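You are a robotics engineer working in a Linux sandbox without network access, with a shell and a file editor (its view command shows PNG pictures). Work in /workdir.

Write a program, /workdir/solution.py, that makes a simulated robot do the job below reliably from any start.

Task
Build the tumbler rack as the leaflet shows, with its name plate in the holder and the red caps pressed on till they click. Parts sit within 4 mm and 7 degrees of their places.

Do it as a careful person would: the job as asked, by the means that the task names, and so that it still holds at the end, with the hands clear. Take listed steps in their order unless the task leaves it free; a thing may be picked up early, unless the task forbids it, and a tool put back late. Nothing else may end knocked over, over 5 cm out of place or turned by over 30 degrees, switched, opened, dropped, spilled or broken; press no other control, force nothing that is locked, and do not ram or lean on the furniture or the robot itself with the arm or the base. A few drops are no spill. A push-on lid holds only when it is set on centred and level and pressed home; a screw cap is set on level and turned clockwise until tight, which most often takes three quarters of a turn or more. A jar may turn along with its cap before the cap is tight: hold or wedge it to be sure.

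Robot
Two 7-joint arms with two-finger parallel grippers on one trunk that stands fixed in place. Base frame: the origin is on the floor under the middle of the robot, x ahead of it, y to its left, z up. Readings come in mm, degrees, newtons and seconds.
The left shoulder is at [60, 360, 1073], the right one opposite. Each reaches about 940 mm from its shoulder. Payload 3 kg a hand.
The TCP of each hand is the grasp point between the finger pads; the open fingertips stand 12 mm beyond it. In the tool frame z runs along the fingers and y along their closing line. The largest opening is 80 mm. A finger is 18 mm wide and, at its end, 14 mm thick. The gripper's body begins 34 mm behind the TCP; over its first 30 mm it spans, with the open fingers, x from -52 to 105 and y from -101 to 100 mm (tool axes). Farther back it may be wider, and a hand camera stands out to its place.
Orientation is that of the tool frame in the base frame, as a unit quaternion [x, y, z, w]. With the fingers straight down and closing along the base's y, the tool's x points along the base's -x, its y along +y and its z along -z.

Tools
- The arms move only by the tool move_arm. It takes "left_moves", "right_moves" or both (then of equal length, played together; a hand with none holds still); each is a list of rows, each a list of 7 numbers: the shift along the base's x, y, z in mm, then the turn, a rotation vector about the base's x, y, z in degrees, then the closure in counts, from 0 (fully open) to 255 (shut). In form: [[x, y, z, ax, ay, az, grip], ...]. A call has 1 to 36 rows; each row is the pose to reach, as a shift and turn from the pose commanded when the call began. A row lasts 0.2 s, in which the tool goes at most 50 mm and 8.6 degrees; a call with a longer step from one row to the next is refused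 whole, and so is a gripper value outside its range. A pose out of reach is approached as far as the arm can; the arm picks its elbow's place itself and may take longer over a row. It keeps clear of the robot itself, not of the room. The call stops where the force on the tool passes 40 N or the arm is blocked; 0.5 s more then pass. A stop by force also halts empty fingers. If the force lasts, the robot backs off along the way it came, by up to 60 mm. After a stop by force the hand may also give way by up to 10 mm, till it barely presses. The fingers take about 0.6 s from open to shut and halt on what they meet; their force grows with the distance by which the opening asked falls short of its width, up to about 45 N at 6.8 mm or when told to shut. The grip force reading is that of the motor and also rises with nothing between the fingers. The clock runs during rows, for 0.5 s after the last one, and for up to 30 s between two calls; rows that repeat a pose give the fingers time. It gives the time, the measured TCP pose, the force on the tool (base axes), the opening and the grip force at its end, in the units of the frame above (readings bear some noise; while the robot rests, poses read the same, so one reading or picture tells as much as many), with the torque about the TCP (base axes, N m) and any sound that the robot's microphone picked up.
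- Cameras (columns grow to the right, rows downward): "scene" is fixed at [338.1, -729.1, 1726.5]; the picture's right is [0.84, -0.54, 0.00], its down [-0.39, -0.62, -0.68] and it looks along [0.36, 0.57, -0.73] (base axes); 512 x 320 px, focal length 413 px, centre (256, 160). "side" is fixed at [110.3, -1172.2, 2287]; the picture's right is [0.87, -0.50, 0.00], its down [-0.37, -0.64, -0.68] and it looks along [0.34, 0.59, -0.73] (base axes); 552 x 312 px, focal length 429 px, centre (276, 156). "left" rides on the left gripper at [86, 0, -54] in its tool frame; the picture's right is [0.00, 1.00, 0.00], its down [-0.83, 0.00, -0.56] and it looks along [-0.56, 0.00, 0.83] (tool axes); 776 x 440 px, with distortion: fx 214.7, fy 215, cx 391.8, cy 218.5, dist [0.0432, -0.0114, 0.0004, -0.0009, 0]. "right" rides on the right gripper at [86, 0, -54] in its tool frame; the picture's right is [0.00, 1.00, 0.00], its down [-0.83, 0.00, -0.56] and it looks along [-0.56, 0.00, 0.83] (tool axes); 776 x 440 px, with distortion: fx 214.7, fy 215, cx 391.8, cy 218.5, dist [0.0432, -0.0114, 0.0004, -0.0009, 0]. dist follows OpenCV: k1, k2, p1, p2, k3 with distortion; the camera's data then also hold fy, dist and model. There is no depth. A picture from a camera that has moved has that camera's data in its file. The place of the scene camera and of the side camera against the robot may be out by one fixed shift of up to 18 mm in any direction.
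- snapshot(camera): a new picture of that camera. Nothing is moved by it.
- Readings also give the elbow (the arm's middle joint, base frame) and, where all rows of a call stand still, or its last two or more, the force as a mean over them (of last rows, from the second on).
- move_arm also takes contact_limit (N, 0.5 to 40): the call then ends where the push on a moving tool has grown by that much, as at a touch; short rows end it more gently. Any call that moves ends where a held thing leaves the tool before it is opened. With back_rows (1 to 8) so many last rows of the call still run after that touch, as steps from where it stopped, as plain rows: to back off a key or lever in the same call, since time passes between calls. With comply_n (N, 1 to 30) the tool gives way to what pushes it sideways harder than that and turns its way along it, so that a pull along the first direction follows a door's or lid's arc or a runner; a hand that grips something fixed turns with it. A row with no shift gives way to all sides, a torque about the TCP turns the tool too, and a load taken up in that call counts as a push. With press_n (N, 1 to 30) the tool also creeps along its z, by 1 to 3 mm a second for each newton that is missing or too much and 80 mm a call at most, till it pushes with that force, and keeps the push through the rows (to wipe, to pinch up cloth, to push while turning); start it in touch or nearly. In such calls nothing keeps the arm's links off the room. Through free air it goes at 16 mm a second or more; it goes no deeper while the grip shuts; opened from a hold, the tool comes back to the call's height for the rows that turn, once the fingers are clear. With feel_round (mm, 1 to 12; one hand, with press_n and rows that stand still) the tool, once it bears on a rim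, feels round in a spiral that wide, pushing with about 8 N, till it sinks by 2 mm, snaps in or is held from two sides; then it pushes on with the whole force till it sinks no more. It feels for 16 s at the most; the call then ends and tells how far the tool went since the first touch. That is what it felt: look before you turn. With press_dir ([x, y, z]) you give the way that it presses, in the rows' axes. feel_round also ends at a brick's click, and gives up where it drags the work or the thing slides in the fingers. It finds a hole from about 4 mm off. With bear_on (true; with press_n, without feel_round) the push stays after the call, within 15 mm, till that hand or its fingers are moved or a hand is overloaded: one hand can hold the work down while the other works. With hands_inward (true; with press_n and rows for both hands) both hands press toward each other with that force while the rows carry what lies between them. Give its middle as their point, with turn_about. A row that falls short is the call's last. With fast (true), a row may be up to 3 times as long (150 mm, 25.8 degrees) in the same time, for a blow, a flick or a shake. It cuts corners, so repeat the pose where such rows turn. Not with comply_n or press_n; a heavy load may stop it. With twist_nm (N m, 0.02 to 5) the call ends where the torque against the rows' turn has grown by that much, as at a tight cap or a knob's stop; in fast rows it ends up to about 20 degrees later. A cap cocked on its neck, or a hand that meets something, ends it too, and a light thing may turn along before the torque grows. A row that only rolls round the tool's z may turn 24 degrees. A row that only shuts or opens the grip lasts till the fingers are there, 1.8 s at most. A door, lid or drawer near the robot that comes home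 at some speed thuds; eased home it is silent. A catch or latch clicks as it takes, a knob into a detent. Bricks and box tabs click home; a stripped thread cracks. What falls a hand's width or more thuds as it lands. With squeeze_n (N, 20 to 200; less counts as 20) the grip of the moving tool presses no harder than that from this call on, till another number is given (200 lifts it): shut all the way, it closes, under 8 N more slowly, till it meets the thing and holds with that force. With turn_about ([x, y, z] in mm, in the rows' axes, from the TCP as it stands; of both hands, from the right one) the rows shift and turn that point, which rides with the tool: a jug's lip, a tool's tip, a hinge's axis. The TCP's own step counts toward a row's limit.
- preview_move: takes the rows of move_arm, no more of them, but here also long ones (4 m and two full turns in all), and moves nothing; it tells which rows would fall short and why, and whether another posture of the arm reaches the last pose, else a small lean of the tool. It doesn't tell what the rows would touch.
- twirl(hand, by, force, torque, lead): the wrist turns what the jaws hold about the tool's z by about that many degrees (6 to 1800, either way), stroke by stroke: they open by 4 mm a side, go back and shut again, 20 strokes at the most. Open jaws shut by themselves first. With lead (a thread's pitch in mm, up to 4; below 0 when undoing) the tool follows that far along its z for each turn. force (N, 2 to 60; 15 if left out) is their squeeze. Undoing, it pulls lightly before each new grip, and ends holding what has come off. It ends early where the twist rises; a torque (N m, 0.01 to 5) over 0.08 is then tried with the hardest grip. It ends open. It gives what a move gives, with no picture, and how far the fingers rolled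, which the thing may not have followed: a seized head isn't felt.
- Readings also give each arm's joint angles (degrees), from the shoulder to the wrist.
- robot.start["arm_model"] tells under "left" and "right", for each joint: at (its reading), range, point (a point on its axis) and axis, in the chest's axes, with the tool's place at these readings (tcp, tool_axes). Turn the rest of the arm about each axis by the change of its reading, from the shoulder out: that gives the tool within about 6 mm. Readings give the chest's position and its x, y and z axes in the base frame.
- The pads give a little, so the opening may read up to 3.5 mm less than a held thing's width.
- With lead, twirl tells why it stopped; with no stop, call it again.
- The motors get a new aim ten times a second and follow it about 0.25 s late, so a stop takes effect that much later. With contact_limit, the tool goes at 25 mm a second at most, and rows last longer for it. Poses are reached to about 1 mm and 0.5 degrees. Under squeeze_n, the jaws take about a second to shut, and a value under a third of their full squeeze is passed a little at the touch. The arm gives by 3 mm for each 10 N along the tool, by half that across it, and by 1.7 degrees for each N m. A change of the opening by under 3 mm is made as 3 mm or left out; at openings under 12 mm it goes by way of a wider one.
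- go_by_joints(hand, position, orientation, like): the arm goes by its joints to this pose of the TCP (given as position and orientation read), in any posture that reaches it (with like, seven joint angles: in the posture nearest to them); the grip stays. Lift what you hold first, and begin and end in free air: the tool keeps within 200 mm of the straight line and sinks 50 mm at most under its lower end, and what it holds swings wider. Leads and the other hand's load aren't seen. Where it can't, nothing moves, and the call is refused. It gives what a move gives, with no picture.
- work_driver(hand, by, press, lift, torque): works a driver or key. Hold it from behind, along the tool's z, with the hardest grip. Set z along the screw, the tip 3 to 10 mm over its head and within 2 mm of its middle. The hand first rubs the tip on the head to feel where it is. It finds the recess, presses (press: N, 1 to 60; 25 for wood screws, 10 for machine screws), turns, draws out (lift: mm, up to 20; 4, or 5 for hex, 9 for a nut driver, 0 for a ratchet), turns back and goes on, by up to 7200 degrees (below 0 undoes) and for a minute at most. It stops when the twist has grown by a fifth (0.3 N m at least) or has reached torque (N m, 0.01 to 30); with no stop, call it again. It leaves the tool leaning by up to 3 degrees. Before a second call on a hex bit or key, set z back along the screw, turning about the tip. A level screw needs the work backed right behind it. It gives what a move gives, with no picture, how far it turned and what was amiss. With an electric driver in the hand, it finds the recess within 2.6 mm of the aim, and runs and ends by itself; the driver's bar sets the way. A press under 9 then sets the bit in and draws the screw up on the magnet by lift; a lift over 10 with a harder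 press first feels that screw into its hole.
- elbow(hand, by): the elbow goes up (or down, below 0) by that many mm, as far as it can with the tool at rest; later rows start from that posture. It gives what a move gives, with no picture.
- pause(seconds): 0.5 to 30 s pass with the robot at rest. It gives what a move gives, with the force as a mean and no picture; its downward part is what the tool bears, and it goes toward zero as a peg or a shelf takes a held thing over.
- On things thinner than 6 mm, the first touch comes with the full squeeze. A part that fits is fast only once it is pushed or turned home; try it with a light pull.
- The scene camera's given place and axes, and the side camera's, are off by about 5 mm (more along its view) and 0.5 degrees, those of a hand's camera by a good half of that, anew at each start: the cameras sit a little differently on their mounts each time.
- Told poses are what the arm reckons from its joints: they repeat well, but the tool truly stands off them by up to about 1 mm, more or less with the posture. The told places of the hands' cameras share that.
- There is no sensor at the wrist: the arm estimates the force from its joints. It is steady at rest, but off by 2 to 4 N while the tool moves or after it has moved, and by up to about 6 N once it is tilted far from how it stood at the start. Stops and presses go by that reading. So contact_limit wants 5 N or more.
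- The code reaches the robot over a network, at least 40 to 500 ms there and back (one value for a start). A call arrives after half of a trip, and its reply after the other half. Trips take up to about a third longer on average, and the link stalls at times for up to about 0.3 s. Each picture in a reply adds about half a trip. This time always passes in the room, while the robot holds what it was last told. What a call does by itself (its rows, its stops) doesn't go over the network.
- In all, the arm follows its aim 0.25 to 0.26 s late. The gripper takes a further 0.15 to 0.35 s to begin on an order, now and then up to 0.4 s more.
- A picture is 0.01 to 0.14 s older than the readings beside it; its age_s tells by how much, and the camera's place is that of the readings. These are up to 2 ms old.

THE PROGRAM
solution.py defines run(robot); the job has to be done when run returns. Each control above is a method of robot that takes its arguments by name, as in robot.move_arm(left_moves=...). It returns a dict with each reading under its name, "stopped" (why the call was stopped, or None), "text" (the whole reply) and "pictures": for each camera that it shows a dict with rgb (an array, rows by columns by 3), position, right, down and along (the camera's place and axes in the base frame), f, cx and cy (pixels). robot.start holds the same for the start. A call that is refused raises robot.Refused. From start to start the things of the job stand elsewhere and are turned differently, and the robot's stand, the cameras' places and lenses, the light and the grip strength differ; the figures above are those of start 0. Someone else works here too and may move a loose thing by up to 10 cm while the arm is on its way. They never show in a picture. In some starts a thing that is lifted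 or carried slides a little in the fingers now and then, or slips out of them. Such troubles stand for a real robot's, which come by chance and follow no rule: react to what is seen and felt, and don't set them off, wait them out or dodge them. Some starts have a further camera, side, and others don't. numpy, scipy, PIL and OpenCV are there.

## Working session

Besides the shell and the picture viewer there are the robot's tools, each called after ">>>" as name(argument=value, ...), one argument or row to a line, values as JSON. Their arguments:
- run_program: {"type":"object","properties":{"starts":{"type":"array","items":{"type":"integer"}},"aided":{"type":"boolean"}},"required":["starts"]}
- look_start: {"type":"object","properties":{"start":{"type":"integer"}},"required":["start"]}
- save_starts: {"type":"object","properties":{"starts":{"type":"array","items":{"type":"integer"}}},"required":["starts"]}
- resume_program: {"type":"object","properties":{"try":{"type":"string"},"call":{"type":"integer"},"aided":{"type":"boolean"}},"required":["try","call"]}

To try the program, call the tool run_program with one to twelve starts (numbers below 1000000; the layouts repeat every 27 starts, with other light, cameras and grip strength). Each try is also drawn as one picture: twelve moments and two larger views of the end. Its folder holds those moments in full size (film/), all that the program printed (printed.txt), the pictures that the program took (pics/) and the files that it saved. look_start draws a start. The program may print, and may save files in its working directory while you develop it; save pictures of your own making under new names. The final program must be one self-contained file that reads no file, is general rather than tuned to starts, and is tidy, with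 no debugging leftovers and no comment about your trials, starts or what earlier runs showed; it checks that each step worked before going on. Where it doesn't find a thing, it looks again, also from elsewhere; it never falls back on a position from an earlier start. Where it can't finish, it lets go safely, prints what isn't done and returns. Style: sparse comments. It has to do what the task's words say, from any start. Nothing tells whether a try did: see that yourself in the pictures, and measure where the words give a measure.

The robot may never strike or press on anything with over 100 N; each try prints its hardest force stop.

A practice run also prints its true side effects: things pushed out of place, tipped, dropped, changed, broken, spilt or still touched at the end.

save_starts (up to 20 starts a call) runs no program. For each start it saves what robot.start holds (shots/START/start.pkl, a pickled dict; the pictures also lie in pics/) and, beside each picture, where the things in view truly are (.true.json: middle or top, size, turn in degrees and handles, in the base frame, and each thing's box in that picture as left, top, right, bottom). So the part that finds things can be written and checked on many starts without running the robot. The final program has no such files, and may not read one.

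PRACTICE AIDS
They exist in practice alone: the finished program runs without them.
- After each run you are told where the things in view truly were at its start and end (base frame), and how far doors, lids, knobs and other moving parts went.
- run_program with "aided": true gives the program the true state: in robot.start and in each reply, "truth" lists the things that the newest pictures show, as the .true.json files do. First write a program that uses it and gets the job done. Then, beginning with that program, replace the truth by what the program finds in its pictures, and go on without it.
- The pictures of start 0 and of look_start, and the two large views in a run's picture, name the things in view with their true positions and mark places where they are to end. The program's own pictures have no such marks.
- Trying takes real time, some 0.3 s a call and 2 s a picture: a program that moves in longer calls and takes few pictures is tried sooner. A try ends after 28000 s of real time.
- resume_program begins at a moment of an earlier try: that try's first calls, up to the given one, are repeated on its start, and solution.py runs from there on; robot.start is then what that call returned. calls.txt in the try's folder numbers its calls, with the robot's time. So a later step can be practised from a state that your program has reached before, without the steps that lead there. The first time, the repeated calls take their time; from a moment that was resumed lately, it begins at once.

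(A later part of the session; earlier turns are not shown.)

```bash
cd /workdir; cat src/00_head.py src/01_dev.py src/10_geom.py src/20_shapes.py; cat dev/drops.py dev/L.py lg.sh lb.sh rs.sh
```

```text
"""Builds the tumbler rack: name plate, posts, walls, lower and upper dividers, caps.

Lengths are in mm and angles in degrees; poses are 4x4 matrices in the base frame.
"""
import collections
import contextlib
import copy
import functools
import heapq
import itertools
import re

import cv2
import numpy as np
from scipy import ndimage
from scipy.optimize import least_squares
from scipy.spatial.transform import Rotation

X, Y, Z = np.eye(3)
TABLE = 740.0
HANDS = ("right", "left")
OTHER = {"left": "right", "right": "left"}
SIDE = {"left": 1, "right": -1}


class Setback(Exception):
    """A step did not work out; it may be tried again after a new look."""


import pickle, time, os, traceback  # DEV
np.set_printoptions(suppress=True, precision=1, linewidth=200)  # DEV
class _Log:  # DEV
    n = 0; t0 = time.time(); file = None; robot = None  # DEV
    def start(s, robot):  # DEV
        s.file = open('log.txt', 'w'); s.calls = 0  # DEV
        class Counted:  # DEV
            def __getattr__(c, name):  # DEV
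                a = getattr(robot, name)  # DEV
                if not callable(a) or name == 'Refused': return a  # DEV
                def f(*x, **k):  # DEV
                    s.calls += 1; return a(*x, **k)  # DEV
                return f  # DEV
        return Counted()  # DEV
    def move(s, arms, batch, options):  # DEV
        r = arms.reading  # DEV
        extra = [l for l in r['text'].split('\n') if not l.startswith(('left_', 'right_', 'chest', 'time_s', 'left joints', 'right joints', 'stops so'))]  # DEV
        for h, p in batch.items():  # DEV
            s('      #%d t%.0f' % (s.calls, r['time_s']), h[0], len(p), p[-1][:3, 3], lean_and_heading(h, p[-1])[[0, 1, 3]].round(), 'err', step_between(p[-1], arms.tool(h)), 'F', arms.force(h), 'M', np.round(r[h + '_moment'], 2).tolist() if options else '', 'gap', arms.gap(h), 'q', np.round(r[h + '_joint angles']).astype(int), options or '', ' | '.join(e[:200] for e in extra))  # DEV
    def state(s, scene):  # DEV
        d = {k: v for k, v in scene.__dict__.items() if k not in ('arms', 'seats', 'loose')}  # DEV
        return dict(d, loose=[(p.shape.name, p.pose) for p in scene.loose], filled=[q.filled for q in scene.seats])  # DEV
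    def restore(s, scene, d):  # DEV
        d = dict(d); names = {q.shape.name: q.shape for q in scene.seats}  # DEV
        for q, f in zip(scene.seats, d.pop('filled')): q.filled = f  # DEV
        scene.loose = [Part(names[n], p) for n, p in d.pop('loose')]; scene.__dict__.update(d)  # DEV
    def view(s, view, scene):  # DEV
        s('      view #%d' % s.calls, view.hand)  # DEV
        pickle.dump(dict(hand=view.hand, tool=view.tool, camera=view.camera, screens=view.screens, gap=scene.arms.gap(view.hand), picture={k: v for k, v in view.picture.items() if k != 'rgb'}, state=s.state(scene)), open('v%03d.pkl' % s.calls, 'wb'))  # DEV
    def mark(s, scene):  # DEV
        pickle.dump(s.state(scene), open('m%03d.pkl' % s.calls, 'wb')); s('MARK', s.calls, '%.0f s real' % (time.time() - s.t0))  # DEV
    def __call__(s, *a):  # DEV
        print(*['%.2f' % x if isinstance(x, (float, np.floating)) else ('%s yaw %.1f tilt %.1f' % (x[:3, 3], yaw_of(x), tilt_of(x)) if getattr(x, 'shape', 0) == (4, 4) else x) for x in a], flush=True, file=s.file)  # DEV
LOG = _Log()  # DEV
# ---------------------------------------------------------------- geometry

def norm(v):
    return np.linalg.norm(v, axis=-1)


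def unit(v):
    v = np.asarray(v, float)
    return v / np.maximum(norm(v), 1e-9)[..., None]


def shift(x=0.0, y=0.0, z=0.0):
    pose = np.eye(4)
    pose[:3, 3] = x, y, z
    return pose


def turn(vector):
    pose = np.eye(4)
    pose[:3, :3] = cv2.Rodrigues(np.radians(np.asarray(vector, float)))[0]
    return pose


def upright(x, y, z, yaw=0.0):
    return shift(x, y, z) @ turn(Z * yaw)


def inv(pose):
    back = np.eye(4)
    back[:3, :3] = pose[:3, :3].T
    back[:3, 3] = -pose[:3, :3].T @ pose[:3, 3]
    return back


def apply(pose, points):
    return np.asarray(points, float) @ pose[:3, :3].T + pose[:3, 3]


def moved(pose, step):
    """The pose shifted by step[:3] and turned about its own origin by step[3:]."""
    new = pose.copy()
    new[:3, 3] += step[:3]
    if len(step) > 3:
        new[:3, :3] = turn(step[3:6])[:3, :3] @ pose[:3, :3]
    return new


def step_between(a, b):
    spin = Rotation.from_matrix(b[:3, :3] @ a[:3, :3].T).as_rotvec(degrees=True)
    return np.r_[b[:3, 3] - a[:3, 3], spin]


def close_to(a, b, distance, angle):
    step = step_between(a, b)
    return norm(step[:3]) < distance and norm(step[3:]) < angle


def raised(pose, by):
    return shift(z=by) @ pose


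def yaw_of(pose):
    return np.degrees(np.arctan2(pose[1, 0], pose[0, 0]))


def tilt_of(pose):
    return np.degrees(np.arccos(np.clip(pose[2, 2], -1, 1)))


def wrap(angle, period=360.0):
    return (angle + period / 2) % period - period / 2


def tool_at(point, heading=0.0, pitch=0.0):
    """A tool pose with the camera facing along heading and the fingers pitched that way."""
    return upright(*point, heading) @ turn(Y * (180 - pitch))


def box(x0, x1, y0, y1, z0, z1):
    """A box as rows: middle, its three axes, half sizes."""
    low, high = np.array([x0, y0, z0], float), np.array([x1, y1, z1], float)
    return np.vstack([(low + high) / 2, np.eye(3), np.abs(high - low) / 2])[None]


NO_BOXES = np.zeros((0, 5, 3))
CORNERS = np.array(list(itertools.product((-1, 1), repeat=3)), float)


def join(groups):
    return np.concatenate([NO_BOXES, *groups])


def placed(pose, boxes):
    new = boxes.copy()
    new[:, :4] = boxes[:, :4] @ pose[:3, :3].T
    new[:, 0] += pose[:3, 3]
    return new


def grown(boxes, by):
    new = boxes.copy()
    new[:, 4] += by
    return new


def corners(boxes):
    return (boxes[:, None, 0] + (CORNERS * boxes[:, None, 4]) @ boxes[:, 1:4]).reshape(-1, 3)


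def clearances(a, b, enough=40.0):
    """For each box of a, a lower bound on its distance from the boxes of b, by separating axes."""
    span_a = np.einsum("nij,ni->nj", np.abs(a[:, 1:4]), a[:, 4])
    span_b = np.einsum("nij,ni->nj", np.abs(b[:, 1:4]), b[:, 4])
    apart = (np.abs(a[:, None, 0] - b[None, :, 0]) - span_a[:, None] - span_b[None]).max(-1)
    least = np.full(len(a), float(enough))
    i, j = np.nonzero(apart < enough)
    if len(i):
        a, b = a[i], b[j]
        between = b[:, 0] - a[:, 0]
        crossed = np.cross(a[:, 1:4, None], b[:, None, 1:4]).reshape(-1, 9, 3)
        axes = unit(np.concatenate([a[:, 1:4], b[:, 1:4], crossed + 1e-6, between[:, None] + 1e-6], 1))
        gap = np.abs(np.einsum("nkj,nj->nk", axes, between))
        for one in (a, b):
            gap -= np.einsum("nki,ni->nk", np.abs(axes @ one[:, 1:4].transpose(0, 2, 1)), one[:, 4])
        np.minimum.at(least, i, np.maximum(gap.max(1), apart[i, j]))
    return least


def clearance(a, b, enough=40.0):
    return clearances(a, b, enough).min()


def free_sight(eye, rays, boxes):
    """How far each unit ray from the eye goes before it meets a box."""
    free = np.full(len(rays), 5000, np.float32)
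    for middle, *axes, half in boxes:
        to_box, axes = middle - eye, np.array(axes)
        tangent = to_box @ to_box - half @ half
        near = np.nonzero(rays @ to_box > (np.sqrt(tangent) if tangent > 0 else -np.inf))[0]
        if len(near):
            start, way = -axes @ to_box, rays[near] @ axes.T + 1e-9
            t0, t1 = (-half - start) / way, (half - start) / way
            enter, leave = np.minimum(t0, t1).max(1), np.maximum(t0, t1).min(1)
            free[near] = np.minimum(free[near], np.where((enter < leave) & (enter > 0), enter, np.inf))
    return free


def hidden(points, eye, boxes):
    return free_sight(eye, unit(points - eye), boxes) < norm(points - eye)


def inside(points, boxes):
    within = np.zeros(len(points), bool)
    for middle, *axes, half in boxes:
        within |= (np.abs((points - middle) @ np.array(axes).T) < half).all(1)
    return within


# ---------------------------------------------------------------- the parts
# Each part has its origin in the middle of its underside. An edge sample is a row of
# point, tangent, the normals of its two faces, and 1 where the first face is the brighter.

POST_PITCH, NOTCH, GRID = 118.0, 118.0 / 3, 216 / 11
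FLOOR_TOP, TENON, POST_TOP, PEG_TOP = 24.0, 18.0, 98.0, 107.0
MAT_TOP = 8.0


def edge(a, b, first, second, spacing, brighter=0):
    a, b = np.array(a, float), np.array(b, float)
    count = max(1, int(norm(b - a) / spacing))
    points = a + (b - a) * ((np.arange(count) + 1) / (count + 1))[:, None]
    return np.hstack([points, np.tile(np.r_[unit(b - a), unit(first), unit(second), brighter], (count, 1))])


def rim(outline, z, facing, spacing, brighter=0):
    """The edges round a level face; the outline has the face on its left."""
    rows = []
    for a, b in zip(outline, np.roll(outline, -1, 0)):
        outward = np.cross([b[0] - a[0], b[1] - a[1], 0], Z)
        rows.append(edge([*a, z], [*b, z], Z * facing, outward, spacing, brighter))
    return np.vstack(rows)


def ribs(outline, z0, z1, spacing):
    rows = []
    for a, b, c in zip(np.roll(outline, 1, 0), np.array(outline), np.roll(outline, -1, 0)):
        before, after = np.cross([*(b - a), 0], Z), np.cross([*(c - b), 0], Z)
        if np.cross(before, after)[2] > 0:
            rows.append(edge([*b, z0], [*b, z1], before, after, spacing))
    return np.vstack(rows)


def prism(outline, z0, z1, spacing):
    return np.vstack([rim(outline, z0, -1, spacing), rim(outline, z1, 1, spacing), ribs(outline, z0, z1, spacing)])


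def rectangle(x0, x1, y0, y1):
    return [(x0, y0), (x1, y0), (x1, y1), (x0, y1)]


def square(half, x=0.0, y=0.0):
    return rectangle(x - half, x + half, y - half, y + half)


def circle(radius, count):
    angles = np.arange(count) * 2 * np.pi / count
    return np.c_[np.cos(angles), np.sin(angles)] * radius / np.cos(np.pi / count)


def fourfold(points):
    return [(x * c - y * s, x * s + y * c) for c, s in ((1, 0), (0, 1), (-1, 0), (0, -1)) for x, y in points]


def placed_edges(pose, edges):
    new = edges.copy()
    new[:, :12] = (edges[:, :12].reshape(-1, 3) @ pose[:3, :3].T).reshape(-1, 12)
    new[:, :3] += pose[:3, 3]
    return new


class Shape:
    """Edges to fit, boxes to keep clear of, skin points that show the colour and halo points that do not."""

    def __init__(self, name, colour, edges, boxes, period=360, skin=None, halo=np.zeros((0, 3))):
        self.name, self.colour, self.period, self.halo = name, colour, period, halo
        self.edges, self.boxes = np.vstack(edges), join(boxes)
        self.low, self.high = corners(self.boxes).min(0), corners(self.boxes).max(0)
        self.middle, self.size = (self.low + self.high) / 2, self.high - self.low
        some = self.edges[np.linspace(0, len(self.edges) - 1, 48).astype(int)]
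        self.skin = some[:, :3] - some[:, 6:9] - some[:, 9:12] if skin is None else skin

    def swung(self, vector, pivot=None):
        pivot = self.middle if pivot is None else pivot
        return shift(*pivot) @ turn(vector) @ shift(*-pivot)


def face_band(half, z0, z1, spacing):
    return apply(turn(X * 90), rim(rectangle(-half, half, z0, z1), 0, 1, spacing)[:, :3])


def floor_shape():
    bars = np.arange(-6, 7) * GRID
    gaps = [(max(a + 3, -108), min(b - 3, 108)) for a, b in zip(bars, bars[1:])]
    holes = [rectangle(*u, *v) for u in gaps for v in gaps if min(abs(sum(u)), abs(sum(v))) < 200]
    holes += [square(8.9, *at) for at in square(POST_PITCH)]
    edges = [rim(hole[::-1], FLOOR_TOP, 1, 8, 1) for hole in holes] + [rim(square(135), FLOOR_TOP, 1, 14)]
    return Shape("rack floor", "tan", edges, [box(-135, 135, -135, 135, 0, FLOOR_TOP), HOLDER.boxes])


def post_shape():
    def section(groove):
        return fourfold([(14, -14), (14, -groove), (8, -groove), (8, groove), (14, groove)])
    edges = [rim(section(5.9), POST_TOP, 1, 2.5), rim(section(3.9), TENON, -1, 3), rim(circle(4, 12), PEG_TOP, 1, 9),
             ribs(section(3.9), TENON, POST_TOP - 3, 5), ribs(square(8), 3, TENON, 4)]
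    boxes = [box(-14, 14, -14, 14, TENON, POST_TOP), box(-8, 8, -8, 8, 0, TENON), box(-5, 5, -5, 5, POST_TOP, PEG_TOP)]
    return Shape("corner post", "tan", edges, boxes, 90)


def panel_shape(name, colour, half_outline, thickness, window_top, boxes):
    outline = half_outline + [(-x, z) for x, z in half_outline[::-1]]
    half = thickness / 2
    edges = [rim(outline, side * half, side, 5) for side in (-1, 1)] + [ribs(outline, -half, half, 1.6)]
    for x in np.add.outer([-75.3, 0, 75.3], [-21, -7, 7, 21]).ravel():
        edges += [rim(rectangle(x - 3, x + 3, 12, window_top)[::-1], side * half, side, 20) for side in (-1, 1)]
    return Shape(name, colour, [placed_edges(turn(X * 90), np.vstack(edges))], boxes, 180,
                 face_band(105, 3, 75, 14), face_band(max(outline)[0] + 6, -7, 85, 20))


def notch(mouth, bottom):
    lead = mouth + 3.5 * np.sign(bottom - mouth)
    side = [(5.2, mouth), (3.2, lead), (3.2, bottom)]
    return [(NOTCH + x, z) for x, z in side] + [(NOTCH - x, z) for x, z in side[::-1]]


DIVIDER_END = [(112, 0), (114, 3.5), (114, 59), (124, 59), (126, 62), (126, 78)]
DIVIDER_BOXES = [box(-114, 114, -2.5, 2.5, 0, 59), box(-126, 126, -2.5, 2.5, 59, 78)]
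HOLDER = Shape("holder", "tan", [rim(rectangle(-146, -138, -31, 31)[::-1], FLOOR_TOP, 1, 3, 1)],
               [box(-149, -135, -34, 34, 0, FLOOR_TOP)])
FLOOR = floor_shape()
POST = post_shape()
WALL = panel_shape("rack wall", "green", [(107, 0), (109, 3.5), (109, 79)] + notch(79, 57), 6, 63,
                   [box(-109, 109, -3, 3, 0, 79)])
LOWER = panel_shape("lower divider", "yellow", DIVIDER_END + notch(78, 38), 5, 62, DIVIDER_BOXES)
UPPER = panel_shape("upper divider", "blue", notch(0, 40)[::-1] + DIVIDER_END, 5, 62, DIVIDER_BOXES)
PLATE = Shape("name plate", "white", [prism(rectangle(-30, 30, -2.5, 2.5), 0, 50, 2.4)],
              [box(-30, 30, -2.5, 2.5, 0, 50)], 180, face_band(27, 3, 47, 6), face_band(38, -8, 58, 9))
CAP = Shape("post cap", "red", [rim(circle(17, 40), 0, -1, 9), rim(circle(17, 40), 12, 1, 9)],
            [placed(turn(Z * a), box(-16.6, 16.6, -6.9, 6.9, 0, 14)) for a in (0, 45, 90, 135)], 0)
MAT = Shape("mat", None, [prism(rectangle(-149, 149, -129, 129), 0, MAT_TOP, 6)], [box(-149, 149, -129, 129, 0, MAT_TOP)])
PANELS = (WALL, LOWER, UPPER)
STEPS = (PLATE, POST, *PANELS, CAP)




_cfg = __import__('json').load(open('/workdir/cfg.json'))
_seize, _play, _persist, _release = Builder.seize, Arms.play, Builder.persist, Builder.release
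_st = dict(done=set(), rng=None, due=None)
def _seizing(self, hand, part, grasp):
    _seize(self, hand, part, grasp)
    rng = _st['rng'] = _st['rng'] or np.random.default_rng(int(self.arms.reading['time_s'] * 100 + self.scene.floor[0, 3] * 1000) + _cfg.get('seed', 0))
    key = (part.shape.name, len(self.scene.open_seats(part.shape)))
    if key not in _st['done'] and time.time() - LOG.t0 < _cfg.get('until', 1e9):
        _st['done'].add(key)
        if rng.random() < _cfg['drop'].get(key[0], 0):
            _st['due'] = (self, hand, key, self.arms.reading['time_s'] + rng.uniform(2, _cfg.get('late', 7)))
def _playing(self, poses, **options):
    due = _st['due']
    if due and due[1] not in due[0].held: due = _st['due'] = None
    if due and not options:
        builder, hand, key, when = due
        k = max(0, int((when - self.reading['time_s'] - 0.8) / 0.2))
        if k < max(map(len, poses.values())):
            _st['due'] = None
            rows = poses[hand][:k + 2] if hand in poses and k else [self.aim[hand]] * 2
            if len(rows) == 2: k = 0
            shut = self.rows(hand, rows); self.opening[hand] = min(80, self.gap(hand) + 8)
            self.call('move_arm', **{hand + '_moves': (shut[:k] + self.rows(hand, rows)[k:])[:36]}); self.aim[hand] = self.tool(hand)
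            LOG('DROP', key, k, self.tool(hand) @ builder.held[hand].pose)
            builder.check('left the tool')
    return _play(self, poses, **options)
Builder.seize, Arms.play = _seizing, _playing
PATIENCE = 3
def _short(self, action, rounds): _persist(self, action, min(rounds, 24))
Builder.persist = _short
import glob,pickle,os,time,sys,json
from PIL import Image, ImageDraw
_src=''.join(open(f).read() for f in sorted(glob.glob('/workdir/src/[0-9]*.py')))
if open('/workdir/dev/_all.py').read()!=_src:
    _t='/workdir/dev/_all%d.tmp'%os.getpid(); open(_t,'w').write(_src); os.replace(_t,'/workdir/dev/_all.py')
from _all import *
np.set_printoptions(suppress=True,precision=2,linewidth=200)
from cam import load,stack
def told(p):
    T=np.eye(4); T[:3,:3]=Rotation.from_matrix(np.c_[p['right'],p['down'],p['along']]).as_matrix(); T[:3,3]=p['position']; return T
def toolp(p):
    T=np.eye(4); T[:3,:3]=Rotation.from_quat(p['quat']).as_matrix(); T[:3,3]=p['tcp']; return T
def draw(view,items,s=2,crop=None,screens=NO_BOXES,flip=True):
    im=Image.fromarray(view.picture['rgb']); im=im.resize((int(im.width*s),int(im.height*s)),Image.BICUBIC); d=ImageDraw.Draw(im)
    for sh,pose in items:
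        i=visible_edges(view,sh,pose,screens)
        if not len(i): continue
        t=Trace(view,sh,pose,i,2); m,st=t.misses(pose)
        for (u,v),mm in zip((t.pixels+.5)*s,m): d.rectangle([u-1,v-1,u,v],fill=(0,255,255) if abs(mm)<.8 else (255,0,255))
    if crop is not None: im=im.crop([int(c*s) for c in crop])
    return im.rotate(180) if flip and view.rgb.shape[1]==776 else im
def pic(view):
    p=dict(view.picture); p['position']=view.eye; p['right'],p['down'],p['along']=view.camera[:3,:3].T; return p
def rel(a,b): return step_between(np.eye(4),inv(a)@b)

def dl(run,pat='*'):
    return [dict(pickle.load(open(f,'rb')),file=os.path.basename(f)) for f in sorted(glob.glob('/workdir/runs/%s/d*_%s.pkl'%(run,pat)))]
def truth(s):
    out={}
    for f in glob.glob('/workdir/shots/%d/pics/*.true.json'%s):
        for t in json.load(open(f))['things']: out[(t['name'],tuple(t['centre']) if 'centre' in t else tuple(t.get('top',())))]=t
    return list(out.values())
def grid(ims,out,cols=2,labels=None):
    W=max(i.width for i in ims);H=max(i.height for i in ims)
    M=Image.new('RGB',(W*cols,H*((len(ims)+cols-1)//cols)))
    for k,i in enumerate(ims):
        i=i.copy()
        if labels: ImageDraw.Draw(i).text((4,2),str(labels[k]),fill=(255,255,0),font_size=18,stroke_width=2,stroke_fill=(0,0,0))
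        M.paste(i,((k%cols)*W,(k//cols)*H))
    M.save(out)
def img(d,s=1):
    im=Image.fromarray(d['picture']['rgb']).rotate(180); return im.resize((int(im.width*s),int(im.height*s)),Image.LANCZOS) if s!=1 else im
SURV=[0,4,9,11,13,16,17,18,19,21,23,24]
def mkview(d,mount=None):
    return View(d['picture'],d['tool']@mount if mount is not None else told(d['picture']),join([placed(d['tool'],grown(hand_boxes(d['gap'])[:8],3)),d['other']]))
SHAPES={s.name:s for s in (POST,WALL,LOWER,UPPER,PLATE,CAP)}
def rundir(run): return sorted(glob.glob('/workdir/runs/%s*'%run))[0]
def vlist(run): return sorted(int(os.path.basename(f)[1:-4]) for f in glob.glob(rundir(run)+'/v*.pkl'))
def vw(run,n):
    d=pickle.load(open(rundir(run)+'/v%03d.pkl'%n,'rb'))
    pics=sorted((f for f in glob.glob(rundir(run)+'/pics/*.png')),key=lambda f:int(os.path.basename(f).split('_')[0]))
    vs=vlist(run); f=pics[len(pics)-len(vs)+vs.index(n)]; assert d['hand'] in f
    v=View(dict(d['picture'],rgb=np.array(Image.open(f).convert('RGB'))),d['camera'],d['screens']); v.hand,v.tool,v.gap,v.state,v.n=d['hand'],d['tool'],d['gap'],d['state'],n
    return v
def mkscene(state,arms=None):
    sc=Scene(arms); LOG.restore(sc,state); return sc
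def mark(run,n): return mkscene(pickle.load(open(rundir(run)+'/m%03d.pkl'%n,'rb')))
#!/bin/sh
# lg.sh run [from to]: brief log ; with range shows moves too
f=$(ls -d /workdir/runs/$1* | head -1)/log.txt
if [ -z "$2" ]; then grep -v -e "view #" -e "^      #" -e register -e "^ plan" -e confirm $f | sed -e 's/  */ /g' -e 's/\[ /[/g' | cut -c1-${W:-230}
else awk -v a=$2 -v b=$3 '/#[0-9]+/{match($0,/#[0-9]+/); n=substr($0,RSTART+1,RLENGTH-1)+0} n>=a&&n<=b' $f | sed -e 's/  */ /g' -e 's/\[ /[/g' -e 's/; the commanded pose.*//' | cut -c1-${W:-250}; fi
#!/bin/sh
W=320 ./lg.sh $1 | awk '/DROP/{f=1} f' | grep -v -e "^ mat" -e still -e unwound -e "slipped out" -e "^ seated" -e "^ inspect" -e "^ lowered" -e "^ held" | awk '!/^ not/ || $(NF-3)>0.42' | sed -e 's/np.float64//g' -e 's/ [0-9]* s real//' -e 's/ to \[[^]]*\] yaw [-0-9.]* tilt [-0-9.]* seat/ seat/' | awk '/^MARK/{m=$2; next} {print m, $0}' | cut -c1-${W2:-200}
#!/bin/sh
# rs.sh run call : registers a mark for resuming
d=$(ls -d /workdir/runs/$1* | head -1); n=$(printf %03d $2); t=$(awk -v n=${3:-$2} '$1==n{print $2}' $d/calls.txt); cp $d/m$n.pkl /workdir/resume/$t.pkl; echo $d $2 $t
```

```bash
cd /workdir; cat src/50_arms.py; cat cfg.json; ls runs | tail -20; cat dev/ed.py
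```

```text
# ---------------------------------------------------------------- arms

SHOULDER = {hand: np.array([60.0, 360.0 * side, 1073.0]) for hand, side in SIDE.items()}
FULL_STRETCH = 719.3
OPEN = 80.0
GIVE = 0.66  # mm for each newton of a press
WRIST = join(placed(shift(88) @ turn(Y * angle), box(-43, 43, -50, 128, -18, 18)) for angle in (0, 45, 90, 135))


def wrist_of(hand, tool):
    axis = tool[:3, 2]
    behind = tool[:3, 3] - 207 * axis
    toward = SHOULDER[hand] - behind
    return behind + 88 * unit(toward - axis * (toward @ axis))


def spare_reach(hand, tool):
    return FULL_STRETCH - norm(wrist_of(hand, tool) - SHOULDER[hand])


def elbow_of(hand, wrist):
    span = SHOULDER[hand] - wrist
    return wrist + 0.55 * span + Z * np.sqrt(max(0.0, 393 ** 2 - (0.55 * norm(span)) ** 2))


def wrist_angles(hand, tool):
    """Estimates of the forearm's twist and of the tool's roll, each from the middle of its range."""
    forearm = unit(tool[:3, 3] - 207 * tool[:3, 2] + 90 * Z - elbow_of(hand, wrist_of(hand, tool)))
    toward, under = -forearm @ tool[:3, :3], unit(forearm * forearm[2] - Z)
    twist = np.arccos(np.clip(tool[:3, 2] @ under / max(norm(toward[:2]), 1e-6), -1, 1))
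    return np.degrees(twist), wrap(SIDE[hand] * np.degrees(np.arctan2(toward[1], toward[0])) + 45)


def arm_boxes(hand, tool):
    """Rough boxes round the wrist and the forearm."""
    wrist, behind = wrist_of(hand, tool), tool[:3, 3] - 207 * tool[:3, 2]
    boxes = []
    for a, b, half in ((behind, wrist, 46), (wrist, elbow_of(hand, wrist), 50)):
        along = unit(b - a)
        across = unit(np.cross(along, Z + 1e-3))
        boxes.append([(a + b) / 2, along, across, np.cross(along, across), [norm(b - a) / 2 + 35, half + 20, half]])
    return np.array(boxes)


def wrist_boxes(hand, tool, last_joint=None):
    """The forearm's end, which stands out to one side; the last joint's angle is estimated unless given."""
    x, y, _ = apply(inv(tool), wrist_of(hand, tool))
    return placed(tool @ upright(0, 0, -207, np.degrees(np.arctan2(y, x)) if last_joint is None else -last_joint), WRIST)


def lean_and_heading(hand, tool):
    """Splits a tool's turn; the heading is counted the way round that the wrist can go."""
    lean = unit(np.cross(-Z, tool[:3, 2])) * np.degrees(np.arccos(np.clip(-tool[2, 2], -1, 1)))
    out = tool[:3, 3] - SHOULDER[hand]
    easy = np.degrees(np.arctan2(out[1], out[0])) - 45 * SIDE[hand]
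    about = easy + SIDE[hand] * wrist_angles(hand, tool)[1]
    return np.r_[lean, about + wrap(yaw_of(turn(-lean) @ tool) + 180 - about)]


def way(hand, poses, stride=45.0, twist=8.0):
    """Evenly spaced poses along the legs between the given ones, without the first."""
    steps = []
    for a, b in zip(poses, poses[1:]):
        start, end = (np.r_[pose[:3, 3], lean_and_heading(hand, pose)] for pose in (a, b))
        change = end - start
        count = int(max(norm(change[:3]) / stride, (norm(change[3:6]) + abs(change[6])) / twist)) + 1
        for k in range(1, count + 1):
            at = start + change * k / count
            steps.append(shift(*at[:3]) @ turn(at[3:6]) @ tool_at((0, 0, 0), at[6]))
    return steps


def halting(hand, poses, stride=45.0):
    """Like way, with a halt at each pose so that no corner is cut."""
    legs = [way(hand, leg, stride) for leg in zip(poses, poses[1:]) if not close_to(*leg, 0.5, 0.5)]
    return [pose for leg in legs for pose in leg + leg[-1:]]


class Arms:
    def __init__(self, robot):
        self.robot, self.reading = robot, robot.start
        self.aim = {hand: self.tool(hand) for hand in HANDS}
        self.opening = {hand: OPEN for hand in HANDS}
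        self.clicked = False
        self.sunk = dict.fromkeys(HANDS, 0.0)  # how far a press has left the robot's aim below the tool

    def tool(self, hand):
        pose = shift(*self.reading[hand + "_position"])
        pose[:3, :3] = Rotation.from_quat(self.reading[hand + "_orientation"]).as_matrix()
        return pose

    def gap(self, hand):
        return self.reading[hand + "_finger_gap"]

    def force(self, hand):
        return np.array(self.reading[hand + "_force"])

    def boxes(self, hand):
        return join([placed(self.tool(hand), hand_boxes(self.gap(hand))), arm_boxes(hand, self.tool(hand))])

    def rows(self, hand, poses):
        counts = int(round(255 * (1 - self.opening[hand] / OPEN)))
        rows, spin = [], np.zeros(3)
        for pose in poses:
            step = step_between(self.aim[hand], pose)
            spin = min(step[3:], step[3:] - 360 * unit(step[3:]), key=lambda same, last=spin: norm(same - last))
            rows.append([*map(float, step[:3]), *map(float, spin), counts])
        return rows

    def call(self, control, **arguments):
        try:
            self.reading = getattr(self.robot, control)(**arguments)
        except self.robot.Refused as refusal:
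            raise Setback(f"a move was refused ({refusal})") from refusal
        self.clicked |= bool(re.search("heard:.*(snap|click)", self.reading["text"]))

    def play(self, poses, **options):
        """Runs the poses given for each hand; returns why it stopped early, or None."""
        length = max(len(p) for p in poses.values())
        poses = {hand: p + p[-1:] * (length - len(p)) for hand, p in poses.items()}
        size = 36 if all(close_to(self.aim[hand], pose, np.inf, 160) for hand, p in poses.items() for pose in p) else 20
        for first in range(0, length, size):
            batch = {hand: p[first:first + size] for hand, p in poses.items()}
            self.call("move_arm", **{hand + "_moves": self.rows(hand, p) for hand, p in batch.items()}, **options)
            stopped = self.reading["stopped"]
            LOG.move(self, batch, options)  # DEV
            for hand, p in batch.items():
                lag = step_between(p[-1], self.tool(hand))
                lost = stopped or norm(lag[:3]) > 2.5 or norm(lag[3:]) > 1.2
                self.aim[hand] = moved(p[-1], lag * (1.0 if lost else 0.3))
                self.sunk[hand] += GIVE * options.get("press_n", 0)
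            if stopped:
                return stopped
        return None

    def move(self, hand, *poses, stride=45.0, **options):
        return self.play({hand: way(hand, [self.aim[hand], *poses], stride)}, **options)

    def move_exactly(self, hand, *poses, **options):
        """Moves on from where the tool is read to be, which takes out its standing lag."""
        self.aim[hand] = self.tool(hand)
        return self.move(hand, *poses, **options)

    def withdraw(self, hand, step):
        sunk, self.sunk[hand] = self.sunk[hand], 0.0
        return self.move_exactly(hand, moved(self.tool(hand), step + sunk * Z), stride=45 if sunk else 20)

    def move_both(self, poses):
        return self.play({hand: way(hand, [self.aim[hand], *p]) for hand, p in poses.items()})

    def nudge(self, hand, step, **options):
        return self.move(hand, moved(self.aim[hand], np.asarray(step, float)), **options)

    def grip(self, hand, opening):
        self.opening[hand] = float(np.clip(opening, 0, OPEN))
        self.play({hand: [self.aim[hand]]})

    def unwind(self, hand):
        """Brings a twisted arm back to its easy posture; the tool ends where it is."""
        if abs(np.array(self.reading[hand + "_joint angles"])[[2, 4]]).max() > 55:
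            with contextlib.suppress(Setback):
                self.call("go_by_joints", hand=hand, position=self.reading[hand + "_position"],
                          orientation=self.reading[hand + "_orientation"], like=[0, -5, 0, 135, 0, 50, 0])
            self.aim[hand] = self.tool(hand)
            LOG('  unwound', hand, self.reading[hand + "_joint angles"])  # DEV

    def can_follow(self, hand, poses):
        steps = way(hand, [self.aim[hand], *poses], 250, 40)
        try:
            text = self.robot.preview_move(**{hand + "_moves": self.rows(hand, steps)})["text"]
        except self.robot.Refused as refusal:
            LOG('  refused', refusal)  # DEV
            return False
        if "short" in text: LOG('  preview', len(steps), text[:600])  # DEV
        return "short" not in text


{"drop":{"name plate":0.6,"corner post":0.25,"rack wall":0.3,"lower divider":0.45,"upper divider":0.55,"post cap":0.35},"seed":2,"late":7.5}
027_start73
027_start74
027_start77
027_start86
028_start11
028_start14
028_start16
028_start18
028_start2
028_start4
028_start8
028_start9
029_start1
029_start10
029_start12
029_start15
029_start20
029_start3
029_start5
029_start7
def sub(f,a,b,n=1):
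    f='/workdir/src/'+f; s=open(f).read(); assert s.count(a)==n,(f,a,s.count(a)); open(f,'w').write(s.replace(a,b))
def between(f,a,b,new):
    f='/workdir/src/'+f; s=open(f).read(); assert s.count(a)==1,(a,s.count(a)); i=s.index(a); j=s.index(b,i) if b else len(s); open(f,'w').write(s[:i]+new+s[j:])
H,D,G,SH,V,F,A,S,P,B='00_head.py 01_dev.py 10_geom.py 20_shapes.py 30_view.py 40_find.py 50_arms.py 60_scene.py 70_plan.py 80_build.py'.split()
```

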